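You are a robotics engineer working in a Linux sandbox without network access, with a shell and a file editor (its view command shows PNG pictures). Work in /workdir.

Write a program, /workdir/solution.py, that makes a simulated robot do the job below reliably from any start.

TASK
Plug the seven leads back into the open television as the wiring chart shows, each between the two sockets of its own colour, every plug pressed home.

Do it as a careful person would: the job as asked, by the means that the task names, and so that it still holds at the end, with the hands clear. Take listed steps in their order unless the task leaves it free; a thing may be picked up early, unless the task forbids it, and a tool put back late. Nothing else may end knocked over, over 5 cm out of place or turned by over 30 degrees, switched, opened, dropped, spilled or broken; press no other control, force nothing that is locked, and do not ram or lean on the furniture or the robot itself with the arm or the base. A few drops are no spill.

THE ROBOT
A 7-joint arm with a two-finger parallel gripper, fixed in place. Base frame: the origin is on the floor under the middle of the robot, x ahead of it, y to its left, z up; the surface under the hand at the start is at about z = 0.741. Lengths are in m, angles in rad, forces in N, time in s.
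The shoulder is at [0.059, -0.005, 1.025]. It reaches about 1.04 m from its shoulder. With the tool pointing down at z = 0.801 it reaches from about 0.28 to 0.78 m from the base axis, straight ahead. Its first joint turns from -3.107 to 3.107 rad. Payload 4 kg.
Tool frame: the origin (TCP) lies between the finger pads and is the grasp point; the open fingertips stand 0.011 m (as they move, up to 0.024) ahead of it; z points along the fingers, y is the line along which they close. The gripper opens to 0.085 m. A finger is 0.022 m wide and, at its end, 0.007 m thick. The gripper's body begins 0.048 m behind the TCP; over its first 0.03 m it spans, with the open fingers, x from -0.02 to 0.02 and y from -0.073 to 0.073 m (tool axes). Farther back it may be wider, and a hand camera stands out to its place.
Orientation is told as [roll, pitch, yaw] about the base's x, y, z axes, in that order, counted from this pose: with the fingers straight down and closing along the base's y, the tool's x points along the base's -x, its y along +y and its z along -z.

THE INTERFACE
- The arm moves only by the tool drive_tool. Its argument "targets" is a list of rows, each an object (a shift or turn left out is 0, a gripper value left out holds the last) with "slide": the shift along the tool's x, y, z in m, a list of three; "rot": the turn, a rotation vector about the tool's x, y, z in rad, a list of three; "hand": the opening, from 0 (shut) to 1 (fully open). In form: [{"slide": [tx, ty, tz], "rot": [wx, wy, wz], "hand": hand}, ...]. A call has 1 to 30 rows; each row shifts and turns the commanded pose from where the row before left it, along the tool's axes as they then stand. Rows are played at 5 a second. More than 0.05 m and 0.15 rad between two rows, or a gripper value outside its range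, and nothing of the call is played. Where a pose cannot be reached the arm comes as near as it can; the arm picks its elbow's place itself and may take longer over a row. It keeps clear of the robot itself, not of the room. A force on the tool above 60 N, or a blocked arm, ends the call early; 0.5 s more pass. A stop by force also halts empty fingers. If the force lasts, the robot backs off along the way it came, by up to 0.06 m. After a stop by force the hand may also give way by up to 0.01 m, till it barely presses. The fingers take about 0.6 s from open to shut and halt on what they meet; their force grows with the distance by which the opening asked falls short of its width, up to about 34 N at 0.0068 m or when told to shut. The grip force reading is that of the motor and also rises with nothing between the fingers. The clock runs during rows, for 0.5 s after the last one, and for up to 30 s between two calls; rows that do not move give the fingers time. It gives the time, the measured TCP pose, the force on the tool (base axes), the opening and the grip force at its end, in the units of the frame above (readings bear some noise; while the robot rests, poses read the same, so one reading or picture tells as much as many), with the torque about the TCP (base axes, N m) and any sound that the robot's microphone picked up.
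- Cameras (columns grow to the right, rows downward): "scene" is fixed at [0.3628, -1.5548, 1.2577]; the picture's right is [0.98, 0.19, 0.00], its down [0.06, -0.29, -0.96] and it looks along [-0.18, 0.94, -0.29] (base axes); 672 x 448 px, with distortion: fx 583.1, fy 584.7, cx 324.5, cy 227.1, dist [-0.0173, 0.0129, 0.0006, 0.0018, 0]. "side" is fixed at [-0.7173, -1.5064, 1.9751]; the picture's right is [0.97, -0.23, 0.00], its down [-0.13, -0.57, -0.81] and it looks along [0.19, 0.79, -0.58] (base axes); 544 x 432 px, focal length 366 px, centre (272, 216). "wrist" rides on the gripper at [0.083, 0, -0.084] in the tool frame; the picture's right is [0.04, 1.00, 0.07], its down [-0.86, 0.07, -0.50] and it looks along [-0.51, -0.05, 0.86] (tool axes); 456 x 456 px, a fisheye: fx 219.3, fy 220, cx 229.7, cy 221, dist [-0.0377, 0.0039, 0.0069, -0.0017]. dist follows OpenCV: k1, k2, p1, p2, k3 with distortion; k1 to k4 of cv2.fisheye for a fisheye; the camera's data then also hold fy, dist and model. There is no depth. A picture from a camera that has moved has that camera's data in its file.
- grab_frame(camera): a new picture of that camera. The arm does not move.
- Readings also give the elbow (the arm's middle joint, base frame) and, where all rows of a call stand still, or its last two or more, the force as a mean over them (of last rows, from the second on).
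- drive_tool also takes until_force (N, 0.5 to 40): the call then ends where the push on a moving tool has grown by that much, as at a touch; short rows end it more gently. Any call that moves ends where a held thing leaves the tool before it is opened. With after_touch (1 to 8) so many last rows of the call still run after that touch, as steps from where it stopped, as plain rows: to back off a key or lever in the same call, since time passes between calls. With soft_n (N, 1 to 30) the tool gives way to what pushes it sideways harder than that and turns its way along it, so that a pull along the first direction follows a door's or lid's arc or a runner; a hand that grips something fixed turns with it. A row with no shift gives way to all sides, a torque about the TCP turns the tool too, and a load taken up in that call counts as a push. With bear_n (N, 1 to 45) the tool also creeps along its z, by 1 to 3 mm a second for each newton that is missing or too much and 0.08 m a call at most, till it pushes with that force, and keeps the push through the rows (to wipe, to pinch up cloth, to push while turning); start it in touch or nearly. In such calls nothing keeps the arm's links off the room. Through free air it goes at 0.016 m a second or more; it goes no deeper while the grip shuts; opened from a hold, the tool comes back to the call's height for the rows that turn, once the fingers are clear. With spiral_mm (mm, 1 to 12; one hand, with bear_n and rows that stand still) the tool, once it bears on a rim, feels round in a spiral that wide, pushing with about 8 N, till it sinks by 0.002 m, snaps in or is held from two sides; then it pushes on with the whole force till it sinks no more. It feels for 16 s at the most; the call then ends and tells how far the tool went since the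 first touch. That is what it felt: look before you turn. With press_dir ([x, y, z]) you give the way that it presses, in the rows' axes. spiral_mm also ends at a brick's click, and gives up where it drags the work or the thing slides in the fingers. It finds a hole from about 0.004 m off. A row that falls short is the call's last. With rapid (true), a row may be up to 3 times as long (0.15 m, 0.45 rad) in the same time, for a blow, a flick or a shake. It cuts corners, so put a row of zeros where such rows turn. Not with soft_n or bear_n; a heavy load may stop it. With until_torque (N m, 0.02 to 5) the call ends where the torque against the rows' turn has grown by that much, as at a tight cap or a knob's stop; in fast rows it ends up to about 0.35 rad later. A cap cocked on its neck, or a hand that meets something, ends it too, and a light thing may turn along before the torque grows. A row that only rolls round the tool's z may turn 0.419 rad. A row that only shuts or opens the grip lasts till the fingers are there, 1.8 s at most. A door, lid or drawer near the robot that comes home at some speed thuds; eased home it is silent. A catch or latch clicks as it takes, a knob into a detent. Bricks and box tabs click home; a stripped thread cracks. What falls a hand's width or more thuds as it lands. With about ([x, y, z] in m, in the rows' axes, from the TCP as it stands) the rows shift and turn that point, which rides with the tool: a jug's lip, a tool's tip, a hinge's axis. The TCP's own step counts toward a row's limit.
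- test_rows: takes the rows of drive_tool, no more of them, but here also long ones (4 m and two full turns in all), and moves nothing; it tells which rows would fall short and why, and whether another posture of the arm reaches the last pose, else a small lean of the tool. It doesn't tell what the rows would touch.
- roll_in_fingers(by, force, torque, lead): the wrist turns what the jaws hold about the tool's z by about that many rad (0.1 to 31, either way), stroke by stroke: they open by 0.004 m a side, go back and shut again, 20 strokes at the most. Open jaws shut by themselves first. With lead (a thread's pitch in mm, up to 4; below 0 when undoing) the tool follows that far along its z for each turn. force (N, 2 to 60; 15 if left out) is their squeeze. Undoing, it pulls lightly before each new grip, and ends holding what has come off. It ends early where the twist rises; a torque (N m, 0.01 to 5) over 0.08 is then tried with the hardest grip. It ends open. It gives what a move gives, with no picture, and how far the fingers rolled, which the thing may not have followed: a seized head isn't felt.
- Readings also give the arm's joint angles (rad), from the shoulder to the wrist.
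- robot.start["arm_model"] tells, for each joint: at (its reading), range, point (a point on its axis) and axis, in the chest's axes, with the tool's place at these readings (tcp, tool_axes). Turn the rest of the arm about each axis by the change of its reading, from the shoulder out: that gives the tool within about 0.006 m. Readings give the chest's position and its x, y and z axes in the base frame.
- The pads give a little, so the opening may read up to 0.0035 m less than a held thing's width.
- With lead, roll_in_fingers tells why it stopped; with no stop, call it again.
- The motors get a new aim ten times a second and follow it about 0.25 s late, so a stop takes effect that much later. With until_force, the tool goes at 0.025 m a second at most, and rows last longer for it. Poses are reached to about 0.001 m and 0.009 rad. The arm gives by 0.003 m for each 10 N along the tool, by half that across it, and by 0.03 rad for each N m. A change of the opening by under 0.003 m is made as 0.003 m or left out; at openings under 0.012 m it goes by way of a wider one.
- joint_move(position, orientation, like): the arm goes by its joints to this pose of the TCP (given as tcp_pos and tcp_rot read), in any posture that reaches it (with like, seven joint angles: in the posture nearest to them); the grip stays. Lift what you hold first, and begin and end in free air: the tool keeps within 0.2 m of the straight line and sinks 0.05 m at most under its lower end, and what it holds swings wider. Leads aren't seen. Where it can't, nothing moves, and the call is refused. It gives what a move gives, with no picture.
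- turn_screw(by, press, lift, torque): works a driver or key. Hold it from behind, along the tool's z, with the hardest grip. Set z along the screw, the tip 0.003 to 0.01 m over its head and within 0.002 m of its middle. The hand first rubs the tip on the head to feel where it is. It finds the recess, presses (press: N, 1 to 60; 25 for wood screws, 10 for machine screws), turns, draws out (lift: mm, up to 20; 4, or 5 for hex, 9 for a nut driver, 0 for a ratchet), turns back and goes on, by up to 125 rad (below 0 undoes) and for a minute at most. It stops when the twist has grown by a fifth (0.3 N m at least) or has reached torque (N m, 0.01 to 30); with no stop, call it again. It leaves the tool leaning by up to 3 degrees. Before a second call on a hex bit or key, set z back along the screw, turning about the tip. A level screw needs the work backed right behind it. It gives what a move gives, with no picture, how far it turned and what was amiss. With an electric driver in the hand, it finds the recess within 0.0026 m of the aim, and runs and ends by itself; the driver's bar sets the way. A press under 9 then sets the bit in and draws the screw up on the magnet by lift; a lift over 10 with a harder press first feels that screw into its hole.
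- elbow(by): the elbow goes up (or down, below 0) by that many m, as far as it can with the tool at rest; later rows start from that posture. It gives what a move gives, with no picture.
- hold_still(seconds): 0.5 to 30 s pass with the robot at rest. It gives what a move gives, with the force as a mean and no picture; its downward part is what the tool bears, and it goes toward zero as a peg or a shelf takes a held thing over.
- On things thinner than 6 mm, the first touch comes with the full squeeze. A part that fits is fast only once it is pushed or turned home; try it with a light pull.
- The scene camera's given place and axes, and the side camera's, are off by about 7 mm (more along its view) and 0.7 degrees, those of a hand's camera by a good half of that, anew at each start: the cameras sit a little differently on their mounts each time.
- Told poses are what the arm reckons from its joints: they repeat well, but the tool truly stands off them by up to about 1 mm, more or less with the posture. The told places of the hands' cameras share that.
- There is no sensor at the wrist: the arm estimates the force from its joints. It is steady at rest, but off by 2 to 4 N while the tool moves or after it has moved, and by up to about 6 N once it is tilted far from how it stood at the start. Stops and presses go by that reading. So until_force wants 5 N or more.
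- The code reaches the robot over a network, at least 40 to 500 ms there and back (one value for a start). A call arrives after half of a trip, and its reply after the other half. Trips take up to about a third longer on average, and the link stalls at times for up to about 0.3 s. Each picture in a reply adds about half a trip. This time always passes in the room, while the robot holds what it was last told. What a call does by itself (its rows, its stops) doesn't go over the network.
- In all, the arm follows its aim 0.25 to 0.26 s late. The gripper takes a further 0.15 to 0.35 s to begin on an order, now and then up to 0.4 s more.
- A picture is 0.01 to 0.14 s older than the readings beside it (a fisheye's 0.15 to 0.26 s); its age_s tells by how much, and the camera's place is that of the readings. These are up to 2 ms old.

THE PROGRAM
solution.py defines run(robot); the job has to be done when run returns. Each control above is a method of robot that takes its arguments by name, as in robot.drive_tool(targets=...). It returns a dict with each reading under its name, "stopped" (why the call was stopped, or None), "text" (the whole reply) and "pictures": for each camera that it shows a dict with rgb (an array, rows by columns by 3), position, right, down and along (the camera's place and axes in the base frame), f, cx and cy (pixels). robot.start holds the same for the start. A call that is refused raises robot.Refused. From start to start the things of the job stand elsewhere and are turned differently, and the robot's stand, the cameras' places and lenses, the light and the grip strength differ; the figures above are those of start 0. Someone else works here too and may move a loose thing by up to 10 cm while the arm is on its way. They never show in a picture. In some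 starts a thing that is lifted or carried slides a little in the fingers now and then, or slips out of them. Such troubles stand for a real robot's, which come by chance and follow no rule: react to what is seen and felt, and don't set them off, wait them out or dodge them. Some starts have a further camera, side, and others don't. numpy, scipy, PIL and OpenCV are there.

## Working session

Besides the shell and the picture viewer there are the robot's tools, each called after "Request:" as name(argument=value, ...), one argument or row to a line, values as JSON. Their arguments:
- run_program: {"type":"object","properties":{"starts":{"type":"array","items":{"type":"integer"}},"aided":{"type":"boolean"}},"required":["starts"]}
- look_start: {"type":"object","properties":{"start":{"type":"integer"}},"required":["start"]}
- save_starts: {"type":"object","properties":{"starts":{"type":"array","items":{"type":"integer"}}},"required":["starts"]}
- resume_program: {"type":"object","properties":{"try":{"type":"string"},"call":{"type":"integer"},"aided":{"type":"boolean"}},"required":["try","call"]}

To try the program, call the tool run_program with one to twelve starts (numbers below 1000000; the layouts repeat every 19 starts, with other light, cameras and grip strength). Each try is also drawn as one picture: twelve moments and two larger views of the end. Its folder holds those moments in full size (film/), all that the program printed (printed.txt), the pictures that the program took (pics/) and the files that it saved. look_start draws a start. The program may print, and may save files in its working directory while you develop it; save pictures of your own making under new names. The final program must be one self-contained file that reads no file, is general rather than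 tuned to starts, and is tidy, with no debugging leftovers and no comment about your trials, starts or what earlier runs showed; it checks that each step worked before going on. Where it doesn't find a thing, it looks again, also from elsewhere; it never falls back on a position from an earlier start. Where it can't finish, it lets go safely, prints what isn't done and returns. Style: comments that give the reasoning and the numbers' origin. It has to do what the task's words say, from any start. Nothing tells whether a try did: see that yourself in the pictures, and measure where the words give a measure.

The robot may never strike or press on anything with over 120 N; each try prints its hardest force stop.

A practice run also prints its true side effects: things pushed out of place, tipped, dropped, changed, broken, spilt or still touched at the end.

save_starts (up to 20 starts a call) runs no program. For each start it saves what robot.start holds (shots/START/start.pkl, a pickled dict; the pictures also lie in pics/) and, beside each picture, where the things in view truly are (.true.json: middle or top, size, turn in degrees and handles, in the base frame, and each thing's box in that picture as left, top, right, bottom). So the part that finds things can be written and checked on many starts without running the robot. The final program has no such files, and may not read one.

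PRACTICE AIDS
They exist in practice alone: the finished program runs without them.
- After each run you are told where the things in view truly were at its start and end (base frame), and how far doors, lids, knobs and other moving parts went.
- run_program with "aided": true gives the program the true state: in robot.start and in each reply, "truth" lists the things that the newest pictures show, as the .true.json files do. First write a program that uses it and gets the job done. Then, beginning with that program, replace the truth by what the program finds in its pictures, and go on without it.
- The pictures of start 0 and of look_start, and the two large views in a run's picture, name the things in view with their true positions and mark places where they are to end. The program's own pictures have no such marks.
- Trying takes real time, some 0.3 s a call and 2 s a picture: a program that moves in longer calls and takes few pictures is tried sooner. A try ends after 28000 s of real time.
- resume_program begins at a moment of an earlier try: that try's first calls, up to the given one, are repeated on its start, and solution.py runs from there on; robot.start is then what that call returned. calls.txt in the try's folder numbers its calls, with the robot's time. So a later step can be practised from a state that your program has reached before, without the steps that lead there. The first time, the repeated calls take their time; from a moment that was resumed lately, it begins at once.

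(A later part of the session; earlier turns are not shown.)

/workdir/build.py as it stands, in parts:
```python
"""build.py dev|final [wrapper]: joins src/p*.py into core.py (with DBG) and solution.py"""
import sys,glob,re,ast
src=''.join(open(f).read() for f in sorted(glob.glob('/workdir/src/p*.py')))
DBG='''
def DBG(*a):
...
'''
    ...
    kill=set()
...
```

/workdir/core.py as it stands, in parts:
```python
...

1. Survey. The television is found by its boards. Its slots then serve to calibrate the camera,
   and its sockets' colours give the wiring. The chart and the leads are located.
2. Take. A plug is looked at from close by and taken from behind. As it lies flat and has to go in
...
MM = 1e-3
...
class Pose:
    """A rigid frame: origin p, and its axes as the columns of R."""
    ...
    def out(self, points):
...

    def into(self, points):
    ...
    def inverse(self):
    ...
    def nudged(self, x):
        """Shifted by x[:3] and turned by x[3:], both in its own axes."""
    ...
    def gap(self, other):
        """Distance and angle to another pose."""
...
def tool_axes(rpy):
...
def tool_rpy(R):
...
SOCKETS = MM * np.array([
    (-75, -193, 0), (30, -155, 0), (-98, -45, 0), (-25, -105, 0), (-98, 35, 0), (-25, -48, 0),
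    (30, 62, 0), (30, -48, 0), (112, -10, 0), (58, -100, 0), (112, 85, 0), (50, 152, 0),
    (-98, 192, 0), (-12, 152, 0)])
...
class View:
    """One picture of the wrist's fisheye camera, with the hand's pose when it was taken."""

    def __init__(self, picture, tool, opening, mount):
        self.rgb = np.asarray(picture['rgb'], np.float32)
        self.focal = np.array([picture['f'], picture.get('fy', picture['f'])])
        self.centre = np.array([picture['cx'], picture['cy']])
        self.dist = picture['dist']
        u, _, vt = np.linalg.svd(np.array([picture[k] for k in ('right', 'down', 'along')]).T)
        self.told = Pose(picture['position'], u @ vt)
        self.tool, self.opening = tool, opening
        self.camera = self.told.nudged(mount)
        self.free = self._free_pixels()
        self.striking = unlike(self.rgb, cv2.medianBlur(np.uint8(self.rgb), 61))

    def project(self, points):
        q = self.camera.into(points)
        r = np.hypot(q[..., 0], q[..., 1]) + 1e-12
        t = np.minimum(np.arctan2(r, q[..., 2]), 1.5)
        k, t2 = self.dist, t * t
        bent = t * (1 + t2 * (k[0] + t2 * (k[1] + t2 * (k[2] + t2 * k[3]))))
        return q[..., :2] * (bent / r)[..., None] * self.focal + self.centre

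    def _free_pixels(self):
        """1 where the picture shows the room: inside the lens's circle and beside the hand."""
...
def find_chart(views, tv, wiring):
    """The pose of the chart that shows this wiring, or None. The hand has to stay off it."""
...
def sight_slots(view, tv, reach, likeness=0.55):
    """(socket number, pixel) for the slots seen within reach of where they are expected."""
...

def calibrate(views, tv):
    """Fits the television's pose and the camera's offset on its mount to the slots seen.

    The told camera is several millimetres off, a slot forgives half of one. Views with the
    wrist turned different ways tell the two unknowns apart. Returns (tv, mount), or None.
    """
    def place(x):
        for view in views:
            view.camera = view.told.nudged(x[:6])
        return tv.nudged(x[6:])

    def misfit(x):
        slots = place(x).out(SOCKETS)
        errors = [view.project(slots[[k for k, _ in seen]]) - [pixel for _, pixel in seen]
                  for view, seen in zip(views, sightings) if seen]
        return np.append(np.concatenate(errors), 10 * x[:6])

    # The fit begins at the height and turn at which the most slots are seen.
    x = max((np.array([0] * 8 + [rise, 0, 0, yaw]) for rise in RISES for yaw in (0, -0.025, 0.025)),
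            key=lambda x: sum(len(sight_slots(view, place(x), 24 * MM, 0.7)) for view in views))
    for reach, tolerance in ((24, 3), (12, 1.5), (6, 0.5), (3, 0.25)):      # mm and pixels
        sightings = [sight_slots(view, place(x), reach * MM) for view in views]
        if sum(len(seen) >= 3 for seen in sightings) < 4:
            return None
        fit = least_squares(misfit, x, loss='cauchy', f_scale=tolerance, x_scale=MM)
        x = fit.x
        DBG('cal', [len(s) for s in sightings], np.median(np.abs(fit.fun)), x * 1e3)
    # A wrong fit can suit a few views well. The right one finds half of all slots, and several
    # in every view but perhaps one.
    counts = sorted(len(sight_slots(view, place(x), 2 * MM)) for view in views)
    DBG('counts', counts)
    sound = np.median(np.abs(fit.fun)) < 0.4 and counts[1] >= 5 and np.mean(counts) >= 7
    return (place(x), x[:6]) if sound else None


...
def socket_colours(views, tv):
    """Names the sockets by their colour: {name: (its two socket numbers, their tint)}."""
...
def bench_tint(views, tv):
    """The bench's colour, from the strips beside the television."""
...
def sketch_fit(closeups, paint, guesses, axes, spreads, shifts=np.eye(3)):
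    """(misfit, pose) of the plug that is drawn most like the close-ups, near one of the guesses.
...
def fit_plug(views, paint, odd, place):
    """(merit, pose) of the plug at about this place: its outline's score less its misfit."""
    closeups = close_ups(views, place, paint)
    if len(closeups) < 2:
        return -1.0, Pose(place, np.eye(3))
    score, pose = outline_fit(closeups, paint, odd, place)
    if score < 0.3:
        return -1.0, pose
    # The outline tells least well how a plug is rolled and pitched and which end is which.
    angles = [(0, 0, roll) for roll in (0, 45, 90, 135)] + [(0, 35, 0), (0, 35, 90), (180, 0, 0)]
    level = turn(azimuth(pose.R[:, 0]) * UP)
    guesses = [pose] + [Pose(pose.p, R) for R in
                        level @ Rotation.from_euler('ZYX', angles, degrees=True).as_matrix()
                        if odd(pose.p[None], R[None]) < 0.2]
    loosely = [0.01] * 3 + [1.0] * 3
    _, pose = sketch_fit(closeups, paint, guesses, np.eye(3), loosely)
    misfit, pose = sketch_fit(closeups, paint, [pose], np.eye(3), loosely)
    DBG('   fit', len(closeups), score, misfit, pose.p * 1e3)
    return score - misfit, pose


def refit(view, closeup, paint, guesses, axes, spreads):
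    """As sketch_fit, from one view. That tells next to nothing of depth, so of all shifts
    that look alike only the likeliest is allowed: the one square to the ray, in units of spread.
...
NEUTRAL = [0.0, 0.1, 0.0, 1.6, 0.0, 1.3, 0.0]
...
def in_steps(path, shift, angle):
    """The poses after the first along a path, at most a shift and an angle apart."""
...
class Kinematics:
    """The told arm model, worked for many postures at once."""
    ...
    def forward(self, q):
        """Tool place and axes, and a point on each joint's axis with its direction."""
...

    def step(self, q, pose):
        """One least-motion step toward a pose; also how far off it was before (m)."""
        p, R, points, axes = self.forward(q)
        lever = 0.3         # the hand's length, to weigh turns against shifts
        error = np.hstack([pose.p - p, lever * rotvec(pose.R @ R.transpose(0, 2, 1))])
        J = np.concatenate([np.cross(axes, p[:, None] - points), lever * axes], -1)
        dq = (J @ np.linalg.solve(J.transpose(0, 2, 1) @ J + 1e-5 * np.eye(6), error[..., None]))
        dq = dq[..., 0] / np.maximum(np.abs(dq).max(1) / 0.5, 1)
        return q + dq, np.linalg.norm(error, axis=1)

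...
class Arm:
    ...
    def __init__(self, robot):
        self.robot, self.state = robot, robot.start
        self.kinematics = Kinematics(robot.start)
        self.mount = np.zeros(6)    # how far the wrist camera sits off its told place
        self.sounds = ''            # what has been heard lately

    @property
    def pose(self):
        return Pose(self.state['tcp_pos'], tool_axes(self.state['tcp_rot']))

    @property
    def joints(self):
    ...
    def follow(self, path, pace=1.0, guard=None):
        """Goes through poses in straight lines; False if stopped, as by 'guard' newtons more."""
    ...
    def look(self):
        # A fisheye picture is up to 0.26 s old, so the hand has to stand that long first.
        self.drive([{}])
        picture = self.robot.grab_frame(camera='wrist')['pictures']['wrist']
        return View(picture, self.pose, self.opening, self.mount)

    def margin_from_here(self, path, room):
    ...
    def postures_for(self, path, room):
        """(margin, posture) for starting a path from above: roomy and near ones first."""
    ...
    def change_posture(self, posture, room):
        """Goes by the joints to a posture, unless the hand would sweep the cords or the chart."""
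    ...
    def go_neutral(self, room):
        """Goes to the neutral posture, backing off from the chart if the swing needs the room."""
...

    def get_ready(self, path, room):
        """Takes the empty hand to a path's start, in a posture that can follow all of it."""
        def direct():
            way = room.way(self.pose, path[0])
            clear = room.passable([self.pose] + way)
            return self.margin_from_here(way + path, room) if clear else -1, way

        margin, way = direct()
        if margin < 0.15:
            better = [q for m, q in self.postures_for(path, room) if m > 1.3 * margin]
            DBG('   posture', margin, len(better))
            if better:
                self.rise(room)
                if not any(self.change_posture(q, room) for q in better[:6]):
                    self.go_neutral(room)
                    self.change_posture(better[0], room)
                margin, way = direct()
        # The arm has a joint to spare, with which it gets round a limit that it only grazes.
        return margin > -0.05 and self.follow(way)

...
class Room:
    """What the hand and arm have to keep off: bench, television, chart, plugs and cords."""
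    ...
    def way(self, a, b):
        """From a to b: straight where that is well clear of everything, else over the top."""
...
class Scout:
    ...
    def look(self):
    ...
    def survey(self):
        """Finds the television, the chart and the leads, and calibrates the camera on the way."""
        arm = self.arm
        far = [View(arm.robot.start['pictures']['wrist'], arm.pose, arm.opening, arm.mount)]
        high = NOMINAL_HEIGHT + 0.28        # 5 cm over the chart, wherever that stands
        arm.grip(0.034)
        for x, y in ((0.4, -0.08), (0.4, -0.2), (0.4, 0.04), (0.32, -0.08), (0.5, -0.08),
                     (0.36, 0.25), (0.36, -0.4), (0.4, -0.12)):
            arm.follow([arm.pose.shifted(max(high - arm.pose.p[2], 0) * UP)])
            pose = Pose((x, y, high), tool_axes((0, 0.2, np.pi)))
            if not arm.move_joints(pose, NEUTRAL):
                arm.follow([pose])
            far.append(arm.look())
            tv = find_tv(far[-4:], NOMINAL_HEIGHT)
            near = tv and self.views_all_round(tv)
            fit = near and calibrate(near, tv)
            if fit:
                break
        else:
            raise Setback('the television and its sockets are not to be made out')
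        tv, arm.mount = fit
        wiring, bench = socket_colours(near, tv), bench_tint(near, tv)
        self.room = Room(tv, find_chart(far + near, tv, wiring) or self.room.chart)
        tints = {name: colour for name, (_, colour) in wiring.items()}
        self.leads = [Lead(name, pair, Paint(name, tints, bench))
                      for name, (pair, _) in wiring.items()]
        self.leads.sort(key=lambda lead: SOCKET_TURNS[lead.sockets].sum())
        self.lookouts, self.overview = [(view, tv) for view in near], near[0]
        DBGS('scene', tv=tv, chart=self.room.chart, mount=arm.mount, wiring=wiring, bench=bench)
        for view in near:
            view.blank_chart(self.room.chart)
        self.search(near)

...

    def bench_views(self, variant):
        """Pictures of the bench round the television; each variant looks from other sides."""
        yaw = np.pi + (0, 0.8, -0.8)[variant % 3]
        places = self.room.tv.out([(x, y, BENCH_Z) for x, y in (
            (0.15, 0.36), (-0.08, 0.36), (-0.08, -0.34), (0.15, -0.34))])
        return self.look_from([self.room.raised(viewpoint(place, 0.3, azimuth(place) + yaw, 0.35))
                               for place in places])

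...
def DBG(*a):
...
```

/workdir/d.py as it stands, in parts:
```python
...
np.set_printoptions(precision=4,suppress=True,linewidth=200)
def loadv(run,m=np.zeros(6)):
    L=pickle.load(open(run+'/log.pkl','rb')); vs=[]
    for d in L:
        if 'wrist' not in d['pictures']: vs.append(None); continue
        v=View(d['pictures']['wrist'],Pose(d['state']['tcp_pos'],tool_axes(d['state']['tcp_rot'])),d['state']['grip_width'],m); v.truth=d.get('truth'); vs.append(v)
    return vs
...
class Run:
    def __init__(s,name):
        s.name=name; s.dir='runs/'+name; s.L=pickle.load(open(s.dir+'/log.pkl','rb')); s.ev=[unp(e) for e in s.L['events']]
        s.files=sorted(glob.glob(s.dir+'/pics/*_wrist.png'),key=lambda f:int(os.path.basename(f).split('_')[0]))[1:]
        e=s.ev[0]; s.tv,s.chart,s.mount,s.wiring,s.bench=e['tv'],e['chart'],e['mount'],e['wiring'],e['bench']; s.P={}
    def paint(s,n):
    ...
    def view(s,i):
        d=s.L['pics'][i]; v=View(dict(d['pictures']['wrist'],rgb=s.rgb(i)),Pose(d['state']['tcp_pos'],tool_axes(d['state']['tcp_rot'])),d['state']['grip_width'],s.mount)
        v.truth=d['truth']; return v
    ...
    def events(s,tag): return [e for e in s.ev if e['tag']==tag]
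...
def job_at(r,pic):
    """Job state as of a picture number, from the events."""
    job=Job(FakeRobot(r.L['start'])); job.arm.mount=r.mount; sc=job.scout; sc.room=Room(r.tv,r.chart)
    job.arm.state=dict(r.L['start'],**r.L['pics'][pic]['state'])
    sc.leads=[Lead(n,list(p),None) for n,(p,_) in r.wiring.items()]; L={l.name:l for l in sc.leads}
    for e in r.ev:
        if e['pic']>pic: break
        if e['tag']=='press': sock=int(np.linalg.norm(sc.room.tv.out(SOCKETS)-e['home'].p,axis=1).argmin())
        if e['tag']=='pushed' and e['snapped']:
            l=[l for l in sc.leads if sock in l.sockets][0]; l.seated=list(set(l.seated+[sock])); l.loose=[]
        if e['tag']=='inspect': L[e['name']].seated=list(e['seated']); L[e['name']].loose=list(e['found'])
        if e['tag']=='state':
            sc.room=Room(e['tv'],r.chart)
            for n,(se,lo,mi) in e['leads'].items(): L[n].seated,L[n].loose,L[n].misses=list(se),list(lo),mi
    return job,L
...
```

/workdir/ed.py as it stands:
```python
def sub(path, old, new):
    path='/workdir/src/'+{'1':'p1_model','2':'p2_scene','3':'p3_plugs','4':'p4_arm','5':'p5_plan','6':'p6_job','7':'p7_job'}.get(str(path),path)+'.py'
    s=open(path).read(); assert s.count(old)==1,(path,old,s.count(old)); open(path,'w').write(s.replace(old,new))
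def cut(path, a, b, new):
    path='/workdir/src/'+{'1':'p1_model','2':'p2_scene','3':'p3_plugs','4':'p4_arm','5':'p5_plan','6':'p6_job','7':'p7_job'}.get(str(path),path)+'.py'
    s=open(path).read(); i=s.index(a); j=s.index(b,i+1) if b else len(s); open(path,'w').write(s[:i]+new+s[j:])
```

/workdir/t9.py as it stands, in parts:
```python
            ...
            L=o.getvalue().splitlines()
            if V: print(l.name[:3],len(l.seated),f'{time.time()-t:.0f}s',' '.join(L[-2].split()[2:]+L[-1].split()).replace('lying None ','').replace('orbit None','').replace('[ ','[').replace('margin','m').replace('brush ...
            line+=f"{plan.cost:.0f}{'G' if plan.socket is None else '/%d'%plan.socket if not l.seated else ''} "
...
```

View /workdir/v/m.png

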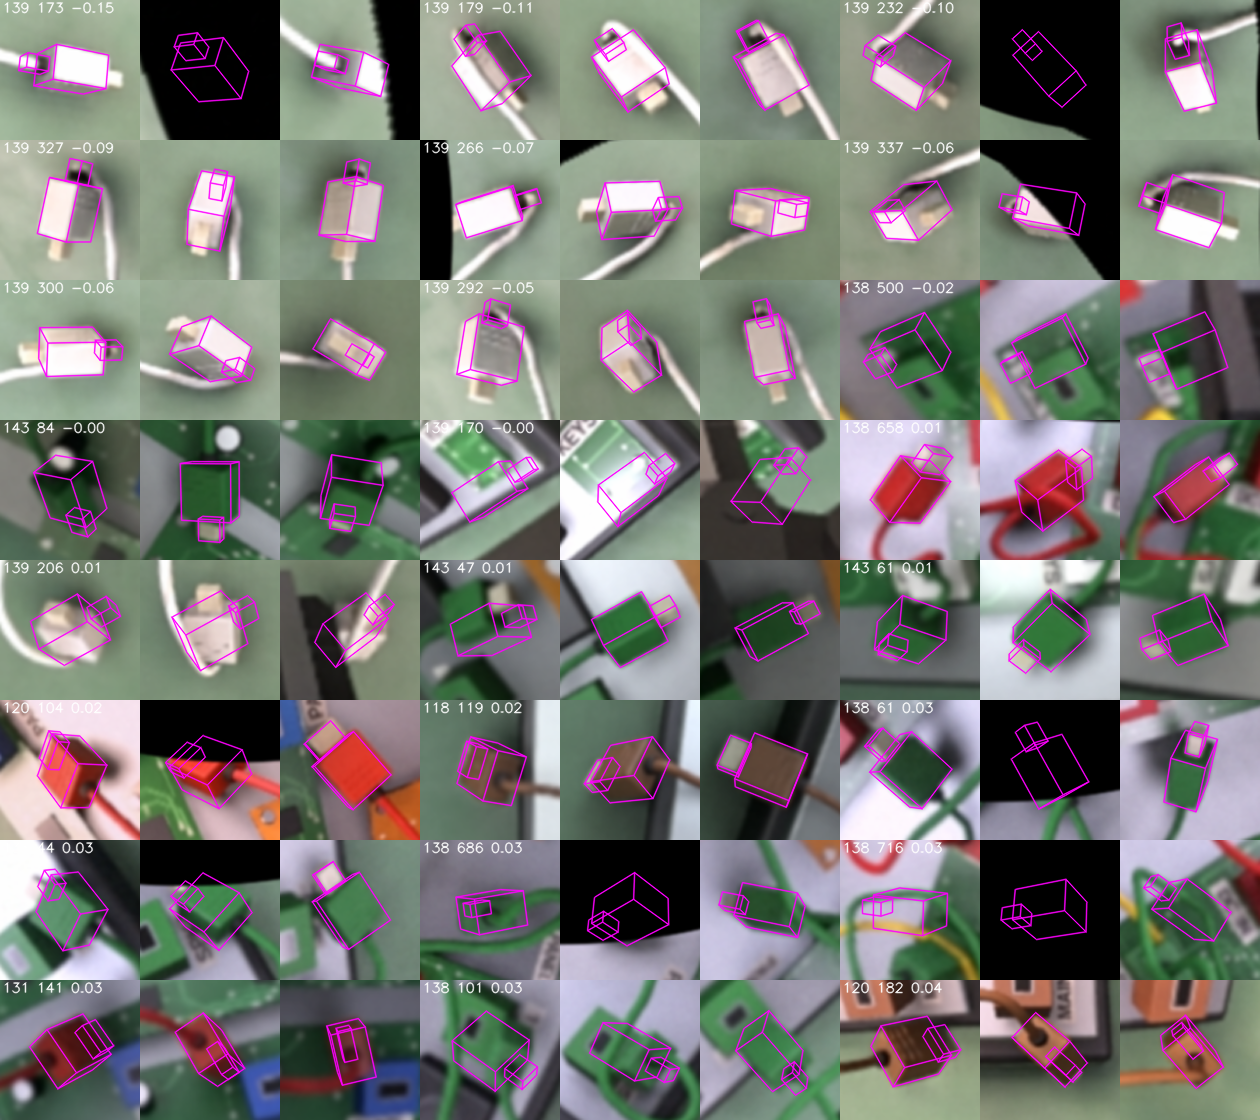

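```bash
cd /workdir; export OMP_NUM_THREADS=1 OPENBLAS_NUM_THREADS=1; python3 - <<'E'
from ed import *
sub(3,'''    misfit, pose = sketch_fit(closeups, paint, [pose], np.eye(3), loosely)
    DBG(''','''    misfit, pose = sketch_fit(closeups, paint, [pose], np.eye(3), loosely)
    # A pale cord can pass for the metal tip. The plug is turned end for end if that explains the
    # pictures better by more than a fit's scatter.
    reverse = sketch_fit(closeups, paint, [pose.nudged([0, 0, 0, 0, 0, np.pi])], np.eye(3), loosely)
    if reverse[0] < misfit - 0.03:
        misfit, pose = reverse
    DBG(''')
cut(2,'''    """One picture of the wrist's fisheye''','''        self.free = self._free_pixels()''','''    """One picture of the wrist's fisheye camera, with the arm as it stood when it was taken."""

    def __init__(self, picture, arm):
        self.rgb = np.asarray(picture['rgb'], np.float32)
        self.focal = np.array([picture['f'], picture.get('fy', picture['f'])])
        self.centre = np.array([picture['cx'], picture['cy']])
        self.dist = picture['dist']
        u, _, vt = np.linalg.svd(np.array([picture[k] for k in ('right', 'down', 'along')]).T)
        self.told_tool, self.told_camera = arm.told_pose, Pose(picture['position'], u @ vt)
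        self.correction = functools.partial(arm.kinematics.correction, arm.joints)
        self.opening = arm.opening
        self.locate(arm.mount, arm.zeros)
''')
sub(2,'''    def project(self, points):
        q = self.camera.into(points)''','''    def locate(self, mount, zeros):
        """Places hand and camera, given how far the camera's mount and the joints' zeros are off."""
        correction = self.correction(zeros)
        self.tool = correction * self.told_tool
        self.camera = correction * self.told_camera.nudged(mount)

    def project(self, points):
        q = self.camera.into(points)''')
cut(2,'''def calibrate(views, tv):''','''    for reach, tolerance in''','''def calibrate(views, tv):
    """Fits the television's pose, the camera's mount and the joints' zeros to the slots seen.

    The told camera is several millimetres off, a slot forgives half of one. Views with wrist and
    elbow turned different ways tell the unknowns apart. Returns (tv, mount, zeros), or None.
    """
    def place(x):
        # The first joint's zero only turns the whole scene, and the last one's the mount.
        for view in views:
            view.locate(x[6:12], np.pad(x[12:], 1))
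        return tv.nudged(x[:6])

    def misfit(x):
        slots = place(x).out(SOCKETS)
        errors = [view.project(slots[[k for k, _ in seen]]) - [pixel for _, pixel in seen]
                  for view, seen in zip(views, sightings) if seen]
        # What the views cannot tell stays as told: 3 mrad in a joint counts as 0.3 pixels.
        return np.concatenate([np.concatenate(errors).ravel(), 10 * x[6:12], 100 * x[12:]])

    # The fit begins at the height and turn at which the most slots are seen.
    x = max((np.pad([0, 0, rise, 0, 0, yaw], (0, 11))
             for rise in RISES for yaw in (0, -0.025, 0.025)),
            key=lambda x: sum(len(sight_slots(view, place(x), 24 * MM, 0.7)) for view in views))
''')
sub(2,'''    return (place(x), x[:6]) if sound else None''','''    return (place(x), x[6:12], np.pad(x[12:], 1)) if sound else None''')
sub(4,'''    def step(self, q, pose):''','''    def correction(self, joints, zeros):
        """The move from the hand's told pose to its true one, if the joints' zeros are off."""
        told, true = map(Pose, *self.forward(np.array([joints, joints + zeros]))[:2])
        return true * told.inverse()

    def step(self, q, pose):''')
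sub(4,'''        self.sounds = \'\'            # what has been heard lately

    @property
    def pose(self):
        return Pose(self.state['tcp_pos'], tool_axes(self.state['tcp_rot']))
''','''        self.zeros = np.zeros(7)    # how far the joints stand off their readings
        self.sounds = \'\'            # what has been heard lately

    @property
    def told_pose(self):
        return Pose(self.state['tcp_pos'], tool_axes(self.state['tcp_rot']))

    @property
    def pose(self):
        return self.kinematics.correction(self.joints, self.zeros) * self.told_pose
''')
sub(4,'''        picture = self.robot.grab_frame(camera='wrist')['pictures']['wrist']
        return View(picture, self.pose, self.opening, self.mount)
''','''        return View(self.robot.grab_frame(camera='wrist')['pictures']['wrist'], self)
''')
sub(4,'''                self.rise(room)
                if not any(self.change_posture(q, room) for q in better[:6]):
                    self.go_neutral(room)
                    self.change_posture(better[0], room)
''','''                self.take_posture(better[:6], room)
''')
sub(4,'''    def get_ready(self, path, room):''','''    def take_posture(self, postures, room):
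        """Goes up and into one of these postures, if need be by way of the neutral one."""
        self.rise(room)
        if any(self.change_posture(posture, room) for posture in postures):
            return True
        self.go_neutral(room)
        return self.change_posture(postures[0], room)

    def get_ready(self, path, room):''')
sub(6,'''View(arm.robot.start['pictures']['wrist'], arm.pose, arm.opening, arm.mount)''','''View(arm.robot.start['pictures']['wrist'], arm)''')
cut(6,'''        tv, arm.mount = fit''','''        tints = {name''','''        tv = fit[0]
        wiring, bench = socket_colours(near, tv), bench_tint(near, tv)
        self.room = Room(tv, find_chart(far + near, tv, wiring) or self.room.chart)
        # With the chart's place known, the arm can safely swing into other postures as well.
        tv, arm.mount, arm.zeros = calibrate(near + self.views_by_posture(near[0].tool), tv) or fit
        self.room = Room(tv, self.room.chart)
''')
sub(6,'''mount=arm.mount, wiring=wiring, bench=bench)
        for view in near:
''','''mount=arm.mount, zeros=arm.zeros, wiring=wiring, bench=bench)
        for view in near:
            view.locate(arm.mount, arm.zeros)
''')
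sub(6,'''    def bench_views(self, variant):''','''    def views_by_posture(self, pose):
        """Pictures from one pose in the most unlike postures: the elbow swung to either side (but
        kept well over the shoulder) and the wrist flipped or not.
        """
        arm, room, used, views = self.arm, self.room, [NEUTRAL], []
        postures = [q for margin, q in arm.postures_for([pose], room)
                    if margin > 0.15 and abs(q[1]) < 1.1]
        for _ in postures[:4]:
            used.append(max(postures, key=lambda q: -np.cos(q - used).sum(1).max()))
            if arm.take_posture(used[-1:], room) and arm.follow([pose]):
                views.append(arm.look())
                DBG('   posture view', arm.joints)
        return views

    def bench_views(self, variant):''')
sub(6,'''"""Finds the television, the chart and the leads, and calibrates the camera on the way."""''','''"""Finds the television, the chart and the leads, and calibrates camera and arm."""''')
sub(1,'''Its slots then serve to calibrate the camera,
   and its sockets' colours give the wiring. The chart and the leads are located.''','''Its slots serve to calibrate camera and arm,
   and its sockets' colours give the wiring. The chart and the leads are located.''')
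s=open('d.py').read()
s=s.replace('''def loadv(''','''_View=View
class _Arm: pass
class _NoKin:
    def correction(s,q,z): return Pose((0,0,0),np.eye(3))
def View(picture,tool,opening,mount,joints=None,K=_NoKin(),zeros=np.zeros(7)):
    a=_Arm(); a.told_pose,a.opening,a.mount,a.joints,a.kinematics,a.zeros=tool,opening,mount,joints,K,zeros
    v=_View(picture,a); v.told=v.told_camera; v.joints=joints; return v
def loadv(''',1)
s=s.replace("e['bench']; s.P={}","e['bench']; s.P={}; s.zeros=e.get('zeros',np.zeros(7)); s.K=Kinematics(s.L['start'])")
s=s.replace("d['state']['grip_width'],s.mount)","d['state']['grip_width'],s.mount,np.array(d['state']['joint angles']),s.K,s.zeros)")
s=s.replace("job.arm.mount=r.mount;","job.arm.mount=r.mount; job.arm.zeros=r.zeros;")
open('d_new.py','w').write(s)
E
mv d_new.py d.py; python3 build.py; grep -n 'told\b' src/p*.py | grep -v '#\|"""' ; cat > t74.py <<'E'
"""Which postures the survey picks, and how well they determine the zeros (synthetic sightings)."""
from d import *
import core
core.DBG=lambda *a:None
for name in sys.argv[1:]:
    r=Run(name); job,L=job_at(r,7); arm,room=job.arm,job.room; log=[]
    def sim_follow(path,pace=1,guard=None):
        q=arm.joints[None]
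        for pose in in_steps([arm.pose]+path,0.01,0.03): q,_=arm.kinematics.step(q,pose)
        arm.state=dict(arm.state,**{'tcp_pos':path[-1].p,'tcp_rot':tool_rpy(path[-1].R),'joint angles':q[0]}); return True
    def sim_joint(pose,q):
        arm.state=dict(arm.state,**{'tcp_pos':pose.p,'tcp_rot':tool_rpy(pose.R),'joint angles':np.array(q)}); log.append(1); return True
    arm.follow=sim_follow; arm.move_joints=sim_joint; arm.look=lambda:arm.joints
    Q=job.scout.views_by_posture(r.view(1).tool); print(name,len(log),*[q.round(1) for q in Q])
E
python3 t74.py 035_start138 035_start139 035_start146 035_start143 035_start118
```

```text
src/p2_scene.py:214:    The told camera is several millimetres off, a slot forgives half of one. Views with wrist and
src/p4_arm.py:67:        told, true = map(Pose, *self.forward(np.array([joints, joints + zeros]))[:2])
src/p4_arm.py:68:        return true * told.inverse()
035_start138 5 [ 1.1  0.9  2.2  2.2  2.2 -1.5 -1.9] [-1.1  0.9 -2.1  2.1 -2.1 -1.5  1.9] [ 1.6  0.4  2.1  2.2 -0.6  1.   0.7] [-1.1 -0.1 -0.9  2.1 -0.2  0.8  0.2]
035_start139 4 [-1.7  0.7 -2.2  2.2 -2.3 -1.3  2.1] [ 0.8  1.   2.5  2.2  2.3 -1.8 -1.6] [ 0.7  1.   2.5  2.3 -0.9  1.8  1.6] [ 0.9 -0.4  0.8  2.3 -2.7 -0.9  2.6]
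035_start146 5 [-1.1  1.  -1.8  1.8 -2.  -1.5  2.2] [ 0.7  1.   2.   1.8  2.  -1.6 -2. ] [ 2.  -0.3  2.1  1.8  0.4  0.9 -0.3] [-1.2  0.6 -1.4  1.8  0.8  1.1 -0.7]
035_start143 4 [-1.4  0.7 -2.1  2.1 -2.3 -1.2  2.1] [ 0.9  1.   2.4  2.2  2.2 -1.8 -1.7] [ 2.   0.3  2.4  2.2 -0.4  0.9  0.5] [ 0.9 -0.3  0.8  2.2  0.3  0.8 -0.3]
035_start118 4 [-1.5  1.  -2.1  2.  -2.  -1.6  2. ] [ 0.6  0.9  2.2  2.1  2.1 -1.6 -1.8] [-2.2 -0.2 -1.5  2.  -0.3  0.8  0.5] [ 1.4  0.1  2.1  2.1 -0.2  0.8  0.4]
```

```bash
cd /workdir; export OMP_NUM_THREADS=1 OPENBLAS_NUM_THREADS=1; cat > t75.py <<'E'
"""Calibration with joint zeros, judged by where the plugs went in."""
from d import *
import core
core.DBG=lambda *a:None
for name in sys.argv[1:]:
    r=Run(name); near=[r.view(i) for i in range(1,8)]; S=r.events('state')
    end=min([e['pic']-5 for e in S if e['tv'].gap(r.tv)[0]>0.0005]+[len(r.L['pics'])-1,260])
    J=lambda i:np.array(r.L['pics'][i]['state']['joint angles'])
    ov=[i for i in range(8,min(end,150)) if np.linalg.norm(np.array(r.L['pics'][i]['state']['tcp_pos'])-near[0].tool.p)<0.01]
    used=[NEUTRAL]; ex=[]
    for _ in ov[:4]:
        i=max(ov,key=lambda i:-np.cos(J(i)-used).sum(1).max()); used.append(J(i)); ex.append(r.view(i))
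    res={}
    for nm,fit in (('old',(r.tv,r.mount,np.zeros(7))),('7',calibrate(near,r.tv)),('11',calibrate(near+ex,r.tv))):
        if not fit: print(name,nm,'no fit'); continue
        tv,m,z=fit; E=[]
        for e in r.ev:
            if e['pic']>end: break
            if e['tag']=='held': held,hp=e['seen'],e['pic']
            if e['tag']=='press': k=int(np.linalg.norm(tv.out(SOCKETS)-e['home'].p,axis=1).argmin()); n=0
            if e['tag']=='pushed':
                n+=1
                if e['snapped'] and held.R[0,0]>0:
                    v=r.view(hp); B=v.told_tool.inverse()*v.told_camera; h=B.nudged(m)*B.nudged(r.mount).inverse()*held; h.p[1]=held.p[1]
                    q=np.array(r.L['calls'][e['call']-1][2]['joint angles']); P=r.K.correction(q,z)*e['pose']*h
                    E.append((tv.into(P.p)-SOCKETS[k]-(0,0,0.01))*1e3)
        E=np.array(E).reshape(-1,3); print(name,nm,len(ex),len(E),'rms',np.sqrt((E**2).mean(0)).round(2) if len(E) else '','z',(z[1:6]*1e3).round(1),'m',(m*1e3).round(1))
E
python3 t75.py $(cd runs; ls -d 035_*) 2>&1 | cut -c5-; cat v/flip2.txt; ls v/flip2.pkl
```

```text
start112 old 4 12 rms [0.43 0.94 0.77] z [0. 0. 0. 0. 0.] m [-0.3 -1.7 -7.8  5.5  1.4  2.5]
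start112 7 4 12 rms [0.43 0.96 0.8 ] z [-0.4  0.6  0.8  0.3 -0.1] m [-0.4 -2.  -7.8  4.7  1.7  3.5]
start112 11 4 12 rms [0.43 0.94 0.78] z [ 0.   0.4  0.5  0.2 -0. ] m [-0.4 -1.9 -7.8  4.9  1.8  2.9]
start118 old 4 9 rms [1.16 1.55 1.86] z [0. 0. 0. 0. 0.] m [-3.6 -0.9 -7.4  1.5  9.9  9. ]
start118 7 4 9 rms [1.34 0.37 1.8 ] z [-0.4 -0.1  0.7 -3.5 -0.3] m [-2.8 -1.2 -6.9  0.4  7.5 -0.2]
start118 11 4 9 rms [1.34 0.38 1.82] z [-0.5 -0.3  0.6 -3.3 -0.3] m [-2.8 -1.2 -6.8  0.4  7.4  0.4]
start120 old 4 12 rms [0.6  0.71 0.64] z [0. 0. 0. 0. 0.] m [ 0.   2.3  9.9  2.8 -4.1  8. ]
start120 7 4 12 rms [0.57 0.69 0.74] z [-1.3 -0.1  0.6  0.2 -0.7] m [ 0.   2.2 10.2  2.9 -4.3  9.3]
start120 11 4 12 rms [0.6  0.71 0.68] z [-0.5  0.1 -0.2  0.1  0.1] m [ 0.1  2.3 10.1  2.9 -4.3  8.4]
start131 old 4 11 rms [1.19 0.34 1.62] z [0. 0. 0. 0. 0.] m [ 2.7  4.2 -4.9 -6.5 -0.2  1.4]
start131 7 4 11 rms [1.18 0.47 1.73] z [-0.   0.9  1.  -0.4 -0.3] m [ 2.7  4.1 -5.  -6.9 -0.3  0.6]
start131 11 4 11 rms [1.09 0.35 1.62] z [-0.  -0.   0.6  0.1 -0. ] m [ 2.8  4.2 -5.  -6.5 -0.5  1.7]
start138 old 4 4 rms [3.44 1.03 2.09] z [0. 0. 0. 0. 0.] m [ 5.6  2.3  3.5 -5.5 -6.3 -5. ]
start138 7 4 4 rms [1.46 0.51 0.67] z [-4.3 -0.2  3.4 -2.  -5.7] m [ 4.2  2.   4.8 -3.1 -2.8 -5.9]
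start138 11 4 4 rms [1.43 0.57 0.64] z [-4.5 -0.4  3.7 -2.  -6.1] m [ 4.1  2.   4.9 -2.9 -2.5 -5.9]
start139 old 4 11 rms [0.65 0.26 1.71] z [0. 0. 0. 0. 0.] m [ 2.7 -1.6  5.7 -4.1  3.3 -6.2]
start139 7 4 11 rms [0.71 0.32 1.76] z [ 0.   0.3 -0.9  0.2  0.8] m [ 2.8 -1.4  5.8 -3.4  2.9 -5.6]
start139 11 4 11 rms [0.72 0.24 1.74] z [-0.5 -0.1 -0.2  0.3  0.2] m [ 2.8 -1.4  5.8 -3.4  2.6 -5.4]
start142 old 4 11 rms [0.42 0.43 0.76] z [0. 0. 0. 0. 0.] m [  2.1   1.6  -5.7 -10.8  -0.4  -5.2]
start142 7 4 11 rms [0.57 0.63 0.43] z [-0.6  1.2 -0.3 -0.4 -1.7] m [ 1.7  1.9 -5.2 -9.4  0.8 -5.4]
start142 11 4 11 rms [0.46 0.62 0.45] z [-0.6  0.7 -0.5  0.1 -1.3] m [ 1.8  2.  -5.3 -9.4  0.8 -4.6]
start143 old 4 13 rms [0.6  0.32 0.63] z [0. 0. 0. 0. 0.] m [-2.9 -4.4 -1.1 -5.8  9.3 -6. ]
start143 7 4 13 rms [0.63 0.36 0.59] z [-0.2 -0.6  0.2 -0.2 -0.2] m [-2.8 -4.4 -1.1 -5.8  8.8 -6.7]
start143 11 4 13 rms [0.59 0.31 0.62] z [-0.1 -0.2  0.1 -0.1  0.1] m [-2.8 -4.4 -1.2 -6.   8.7 -6.2]
start144 old 4 13 rms [0.67 0.37 1.58] z [0. 0. 0. 0. 0.] m [ 2.2 -0.1  6.1 -8.9 -1.8 -1.8]
start144 7 4 13 rms [0.56 0.23 1.65] z [-0.1  2.4  1.4  0.2 -0.8] m [ 1.7 -0.3  6.4 -9.  -0.3  0.7]
start144 11 4 13 rms [0.58 0.21 1.65] z [ 0.2  2.   1.4  0.4 -0.7] m [ 1.6 -0.2  6.4 -9.   0.2  0.6]
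start146 old 4 7 rms [0.42 0.34 0.48] z [0. 0. 0. 0. 0.] m [ 4.8  1.1  3.3 -8.1  2.2  3. ]
start146 7 4 7 rms [0.51 0.3  0.61] z [ 0.1  1.4 -0.8 -0.1  0.2] m [ 4.8  1.2  3.2 -7.8  2.2  4. ]
start146 11 4 7 rms [0.46 0.29 0.64] z [ 0.2  1.1 -0.8 -0.   0.1] m [ 4.8  1.1  3.2 -8.   2.3  4.2]ls: cannot access 'v/flip2.pkl': No such file or directory
```

```bash
cd /workdir; f(){ awk -v n="$2" '/^==/{on=($2==n)} on' runs/035_start$1/printed.txt | grep -E '^==|lead:|   plan|snag|carry stop|width|held' | sed -E 's/ +/ /g; s/ call.*//; s/stopped in row[^[]*//; s/ lying None//' | cut -c1-140; echo; }; f 131 red; f 143 green; f 146 green; python3 t70.py 035_start131 035_start143 035_start146 035_start120 035_start118 035_start112 035_start142 035_start144| tr -d "'" | grep -v ' n [12] IN' | cut -c1-150
```

```text
== red 0 t 513.6 pic 48
 plan 17.16 plug [-30 347] GROUND [-60 410] w 12 slant -92 g 1.0 tail 0 lean [-0. -0.] lying [188 410] yaw 0.0283 orbit None
 width 0.0179 wanted 0.012 [ 0.4 -1.3 0.8]
 carry stop [-0.4 -0.7 0. ] 0.0 [ 0.8 0.7 0.68 1.6 -0.55 0.92 -0.23]
 plan none
red lead: the lead was held back or lost on the way
== red 0 t 566.3 pic 54
 plan 10.94 plug [-30 352] GROUND [-60 410] w 12 slant -92 g 1.0 tail 0 lean [-0. -0.] lying [188 410] yaw 0.0027 orbit None
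 width 0.0179 wanted 0.012 [-0.6 0. 0.4]
== red 0 t 724.8 pic 69
 plan 14.74 plug [-66 255] GROUND [-60 310] w 12 slant -90 g 0.0 tail 0 lean [-0. -0.] lying [188 310] yaw 0.17 orbit None
 width 0.0179 wanted 0.012 [ 0.4 -0.7 1. ]
== red 0 t 872.7 pic 87
 plan 4.5 plug [-59 409] socket [30 62] w 18 slant 36 g 1.46 tail 0 lean [0.6 0. ] lying [-16 245] yaw -3.14 orbit None
 width 0.0179 wanted 0.018 [ 1.3 -1.7 1.7]
 held [-0.08 0. -0.01] [0. 0.6 0. ] 0.0179 
 held [ 0.26 -0. 0.02] [-0. -1.16 -0. ] 0.0179 
== red 1 t 981.1 pic 95
 plan 15.19 plug [-15 234] GROUND [ 74 -60] w 4 slant -66 g 2.28 tail 0.034 lean [-0. 0.1] yaw 4.06 orbit 3.05
 width 0.002 wanted 0.004 [ 0.5 -0.8 1.4]
== red 1 t 1113.6 pic 109
 plan 23.23 plug [ 72 163] GROUND [ 9 212] w 4 slant 82 g 4.24 tail 0.074 lean [-0. -0.] yaw 0.53 orbit 0.27
 width 0.0 wanted 0.004 [ 0.1 -0.7 0.6]
red lead: the fingers missed it
== red 1 t 1180.8 pic 117
 plan 15.41 plug [ 74 -88] GROUND [ 21 -67] w 4 slant -80 g 1.01 tail 0.034 lean [-0.1 -0. ] yaw 0.12 orbit -0.5
 width 0.0017 wanted 0.004 [-0.2 -0.6 1. ]
== red 1 t 1250.4 pic 125
 plan 4.84 plug [ -4 -91] socket [ 30 -48] w 18 slant 20 g 2.72 tail 0 lean [0.3 0. ] yaw 2.63 orbit 0.21
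 width 0.0179 wanted 0.018 [ 0.4 -0.6 1.5]
 held [ 0.04 -0. 0. ] [ 0. -0.49 -0. ] 0.0179 
 plan 5.2 plug [ -5 -90] socket [ 30 -48] w 18 slant 37 g 2.72 tail 0 lean [ 0.6 -0. ] yaw 2.62 orbit 0.21
 held [0.35 0. 0. ] [0. 1.33 0. ] 0.0179 
 held [1.14 0. 0.11] [ 0. -0.62 0. ] 0.0179 
 held [-0.02 0. -0.03] [0. 0.74 0. ] 0.0179 
 plan 16.55 plug [ -5 -90] GROUND [ 85 -88] w 18 slant 37 g 2.72 tail 0 lean [-0.2 0.4] yaw -1.33 orbit 0.25
red lead: its plug did not snap in
== red 1 t 1475.3 pic 135
 plan 3.15 plug [ 74 -79] socket [ 30 -48] w 18 slant 36 g 1.46 tail 0 lean [0.6 0. ] yaw 1.33 orbit -0.3
 width 0.0179 wanted 0.018 [ 0. 0.4 -1.2]
 held [-5.39 0. -0.95] [ 0. -0.09 -0. ] 0.0179 
 plan 7.61 plug [ 74 -75] socket [ 30 -48] w 18 slant 19 g 1.46 tail 0 lean [ 0.3 -0. ] yaw 1.32 orbit -0.31
 held [-1.52 -0. -0.24] [ 0. -0.28 0. ] 0.0179 
 held [-3.57 0. -0.55] [-0. 12.07 0. ] 0.0179 
 plan 21.84 plug [ 74 -75] GROUND [132 255] w 18 slant 19 g 1.46 tail 0 lean [ 0. -0.7] yaw -0.43 orbit 2.58
 snag [-0.61 -0.31 -0.11] [-1.3 -0.2 -0.3] [0.16 0.22 0.15]
 snag [ 0.43 -0.26 0. ] [-6.6 -1.4 -4.8] [0.16 0.23 0.15]
red lead: its plug slipped in the fingers
== red 1 t 1716.3 pic 151
 plan 5.21 plug [150 232] socket [ 30 -48] w 12 slant 36 g 1.85 tail 0 lean [0. 0.6] yaw -5.48 orbit -2.58
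 width 0.012 wanted 0.012 [-1.8 -1.5 0.6]
 held [ 0.06 0. -0. ] [ 0. -0. -0.15] 0.012 
 held [ 0.05 -0.01 -0. ] [0. 0. 0.79] 0.012 

== green 0 t 84.3 pic 12
 plan 3.55 plug [292 449] socket [-25 -48] w 18 slant 30 g 1.85 tail 0 lean [0.5 0. ] lying [ -50 -248] yaw 0.0482 orbit None
 width 0.018 wanted 0.018 [-1.4 0.7 2.8]
 held [-0.21 -0. -0.02] [-0. 0.69 -0. ] 0.018 
 held [-0.38 -0. -0.04] [0. 1.86 0. ] 0.018 
== green 1 t 228.2 pic 20
 plan 6.3 plug [ -55 -242] socket [-98 35] w 18 slant -51 g 4.04 tail 0 lean [ 0.8 -0. ] yaw -4.75 orbit -2.26
 width 0.0185 wanted 0.018 [-1.3 0.3 -1.2]
 held [-0.44 -0. -0.17] [0. 0.31 0. ] 0.0185 
 held [-0.16 -0. -0.26] [ 0. -0.26 -0. ] 0.018 
 held [0.95 0. 0.14] [-0. 3.42 -0. ] 0.018 
 plan none
green lead: its plug slipped in the fingers
== green 1 t 399.7 pic 31
 plan 12.4 plug [-161 34] GROUND [-19 45] w 4 slant 66 g 2.21 tail 0.074 lean [-0. -0.1] yaw -0.21 orbit -1.56
 width 0.0025 wanted 0.004 [-1. 1.1 -0.4]
== green 1 t 530.4 pic 44
 plan 21.06 plug [-68 56] GROUND [ -38 -267] w 12 slant 86 g 0.75 tail 0 lean [-0. -0.] yaw 4.67 orbit 2.73
 width 0.0205 wanted 0.012 [-0.9 1.3 -1.5]
== green 1 t 645.3 pic 50
 plan 22.96 plug [ -65 -234] GROUND [ 40 -115] w 4 slant -45 g 4.05 tail 0.074 lean [-0.3 0.3] yaw 0.78 orbit 0.98
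 width 0.0027 wanted 0.004 [-1.1 1.5 -2.3]
== green 1 t 714.0 pic 55
 plan 8.84 plug [ 12 -183] socket [-98 35] w 18 slant 42 g 4.66 tail 0 lean [ 0.7 -0. ] yaw -3.99 orbit -2.8
 width 0.0185 wanted 0.018 [-1.4 -0.2 -0.8]
 held [-0.01 0. -0.01] [ 0. -0.41 0. ] 0.0185 
 plan none
 plan 25.91 plug [ 11 -182] GROUND [-15 112] w 18 slant 53 g 4.66 tail 0 lean [-0.4 -0.6] yaw -2.43 orbit -3.58
green lead: its plug sits badly in the fingers
== green 1 t 817.6 pic 65
 plan 22.21 plug [-46 79] GROUND [ 150 -117] w 4 slant 74 g 2.22 tail 0.034 lean [-0. -0.] yaw -3.22 orbit -1.87
 width 0.0 wanted 0.004 [-0.9 0.5 -1.5]
green lead: the fingers missed it
== green 1 t 920.9 pic 73
 plan 17.22 plug [-8 79] GROUND [ 40 -115] w 4 slant -87 g 2.0 tail 0.074 lean [-0. -0.] yaw -2.37 orbit -1.86
 width 0.002 wanted 0.004 [-1.3 0.8 0.1]
== green 1 t 1016.3 pic 78
 plan 14.69 plug [ 87 -133] socket [-98 35] w 18 slant 35 g 6.82 tail 0 lean [0.6 0. ] yaw -0.27 orbit -3.21
 width 0.0187 wanted 0.018 [-4.7 -0.7 2.8]
 held [-0.03 0.77 -0.02] [-0.15 -1.9 8.82] 0.0187 
 plan 14.65 plug [ 87 -133] socket [-98 35] w 18 slant 24 g 6.82 tail 0 lean [0.4 0.1] yaw -0.31 orbit -3.2
 held [ 0.08 -0.24 0. ] [-0.2 -1.52 -2.62] 0.0187 

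== green 0 t 75.2 pic 12
 plan 4.77 plug [237 313] socket [-25 -48] w 18 slant 36 g 2.38 tail 0 lean [-0.6 -0. ] lying [ 0 -248] yaw 3.01 orbit None
 width 0.018 wanted 0.018 [0.2 0.6 2.7]
 held [ 0.33 -0. -0.01] [-0. 0.02 -0. ] 0.018 
 held [-0.55 -0. -0.06] [0. 4.19 0. ] 0.018 
== green 1 t 227.4 pic 20
 plan 11.48 plug [ 2 -233] socket [-98 35] w 18 slant 44 g 6.34 tail 0 lean [ 0.7 -0. ] yaw 1.62 orbit -2.58
 width 0.0192 wanted 0.018 [-0.3 0.9 2.6]
 held [ 0.46 -1.22 -0.12] [ -0.08 0.67 -13.99] 0.0189 
 plan none
 plan 14.82 plug [ 1 -233] GROUND [92 61] w 18 slant 59 g 6.34 tail 0 lean [-0.3 -0.2] yaw 2.62 orbit 2.17
green lead: its plug sits badly in the fingers
== green 1 t 366.5 pic 36
 plan 4.88 plug [93 66] socket [-98 35] w 18 slant 21 g 3.21 tail 0 lean [ 0.4 -0. ] yaw -0.53 orbit 1.49
 width 0.018 wanted 0.018 [ 0.5 -2.2 3.6]
 held [-0.22 -0. -0.04] [ 0. -0.2 0. ] 0.018 
 held [ 0.09 -0. -0.01] [ 0. 3.9 -0. ] 0.018 

--- 035_start131
red 1 (30,-48, 18, 37, 0.6,-0.0) h 0.3,0.0,0.0 | 0.0,1.3,0.0 off 0.0,0.0 lv 1.9 n 3 fail
red 1   " h 1.1,0.0,0.1 | 0.0,-0.6,0.0 off 0.0,0.0 lv 3.0 n 7 fail
red 1   " h -0.0,0.0,-0.0 | 0.0,0.7,0.0 off 0.0,0.0 lv 3.4 n 12 fail
red 1 (30,-48, 18, 19, 0.3,-0.0) h -1.5,-0.0,-0.2 | 0.0,-0.3,0.0 off 0.0,0.0 lv -1.3 n 4 fail
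red 1   " h -3.6,0.0,-0.6 | -0.0,12.1,0.0 off 0.0,0.0 lv 3.5 n 5 fail
brown 1 (-98,192, 12, -45, -0.0,0.7) h -0.2,-0.1,-0.0 | 0.0,-0.0,0.5 off 0.0,0.0 lv 2.5 n 1 fail
brown 1   " h -0.9,0.0,-0.0 | -0.0,-0.0,1.5 off 0.0,0.0 lv 2.6 n 3 IN 8.5,1.9,-0.4 F32.7
--- 035_start143
green 1 (-98,35, 18, -51, 0.8,-0.0) h -0.2,-0.0,-0.3 | 0.0,-0.3,-0.0 off 0.0,0.0 lv -0.7 n 1 fail
green 1   " h 0.9,0.0,0.1 | -0.0,3.4,-0.0 off 0.0,0.0 lv 2.6 n 10 fail
--- 035_start146
brown 1 (-12,152, 12, 36, -0.0,0.6) h 0.4,0.0,-0.0 | -0.0,0.0,0.5 off 0.0,0.0 lv -0.3 n 12 fail
--- 035_start120
red 0 (30,62, 18, -45, 0.7,0.0) h -1.4,0.3,-1.3 | -0.0,0.3,4.7 off 0.0,0.0 lv 1.5 n 4 IN 7.9,-0.6,2.0 F16.3
brown 1 (-98,192, 12, 45, 0.0,0.7) h -0.1,0.0,0.0 | -0.0,0.0,0.1 off 0.0,0.0 lv -0.1 n 1 fail
brown 1   " h 0.7,-0.3,-0.0 | 0.0,0.0,8.4 off 0.0,0.0 lv 5.9 n 1 fail
brown 1   " h 3.3,2.3,-0.0 | 0.0,-0.0,3.7 off 0.0,0.0 lv 11.3 n 4 fail
brown 1 (-98,192, 12, 18, -0.0,0.3) h 0.4,0.1,0.0 | 0.0,-0.0,-0.1 off 0.0,0.0 lv 0.3 n 4 IN 8.1,-1.3,-0.9 F23.9
white 1 (-75,-193, 12, 39, -0.0,-0.6) h -0.6,-0.0,-0.0 | 0.0,-0.0,1.8 off 0.0,0.0 lv 0.2 n 3 IN 8.0,2.0,-0.4 F25.7
--- 035_start118
yellow 0 (-25,-105, 18, 30, -0.5,-0.0) h -0.5,-0.0,-0.1 | -0.0,-0.2,0.0 off 0.0,0.0 lv 0.7 n 4 IN 8.1,-2.4,1.0 F19.5
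red 1 (30,-48, 18, 33, 0.5,-0.0) h -2.3,0.0,0.3 | -0.0,0.8,0.0 off 0.0,0.0 lv -2.3 n 6 IN 7.2,-1.1,2.0 F15.9
pink 0 (112,85, 18, 27, -0.5,0.0) h -0.7,-0.0,-0.1 | 0.0,-0.3,0.0 off 0.0,0.0 lv -1.5 n 7 IN 9.0,-1.9,0.6 F23.3
pink 1 (50,152, 18, 33, -0.5,-0.0) h -0.3,0.0,-0.1 | -0.0,0.8,-0.0 off 0.9,1.5, lv -1.5 n 6 IN 8.0,-1.0,3.6 F15.2
white 0 (-75,-193, 18, 27, -0.5,-0.0) h -0.9,-0.0,-0.2 | -0.0,1.7,0.0 off 0.0,0.0 lv 0.6 n 8 IN 9.0,-2.0,1.9 F26.1
--- 035_start112
--- 035_start142
--- 035_start144
green 1 (-98,35, 18, -45, 0.7,-0.0) h 0.0,-0.0,-0.1 | 0.0,-1.9,0.0 off 0.0,0.0 lv 4.1 n 3 IN 7.8,-0.3,1.6 F20.7
```

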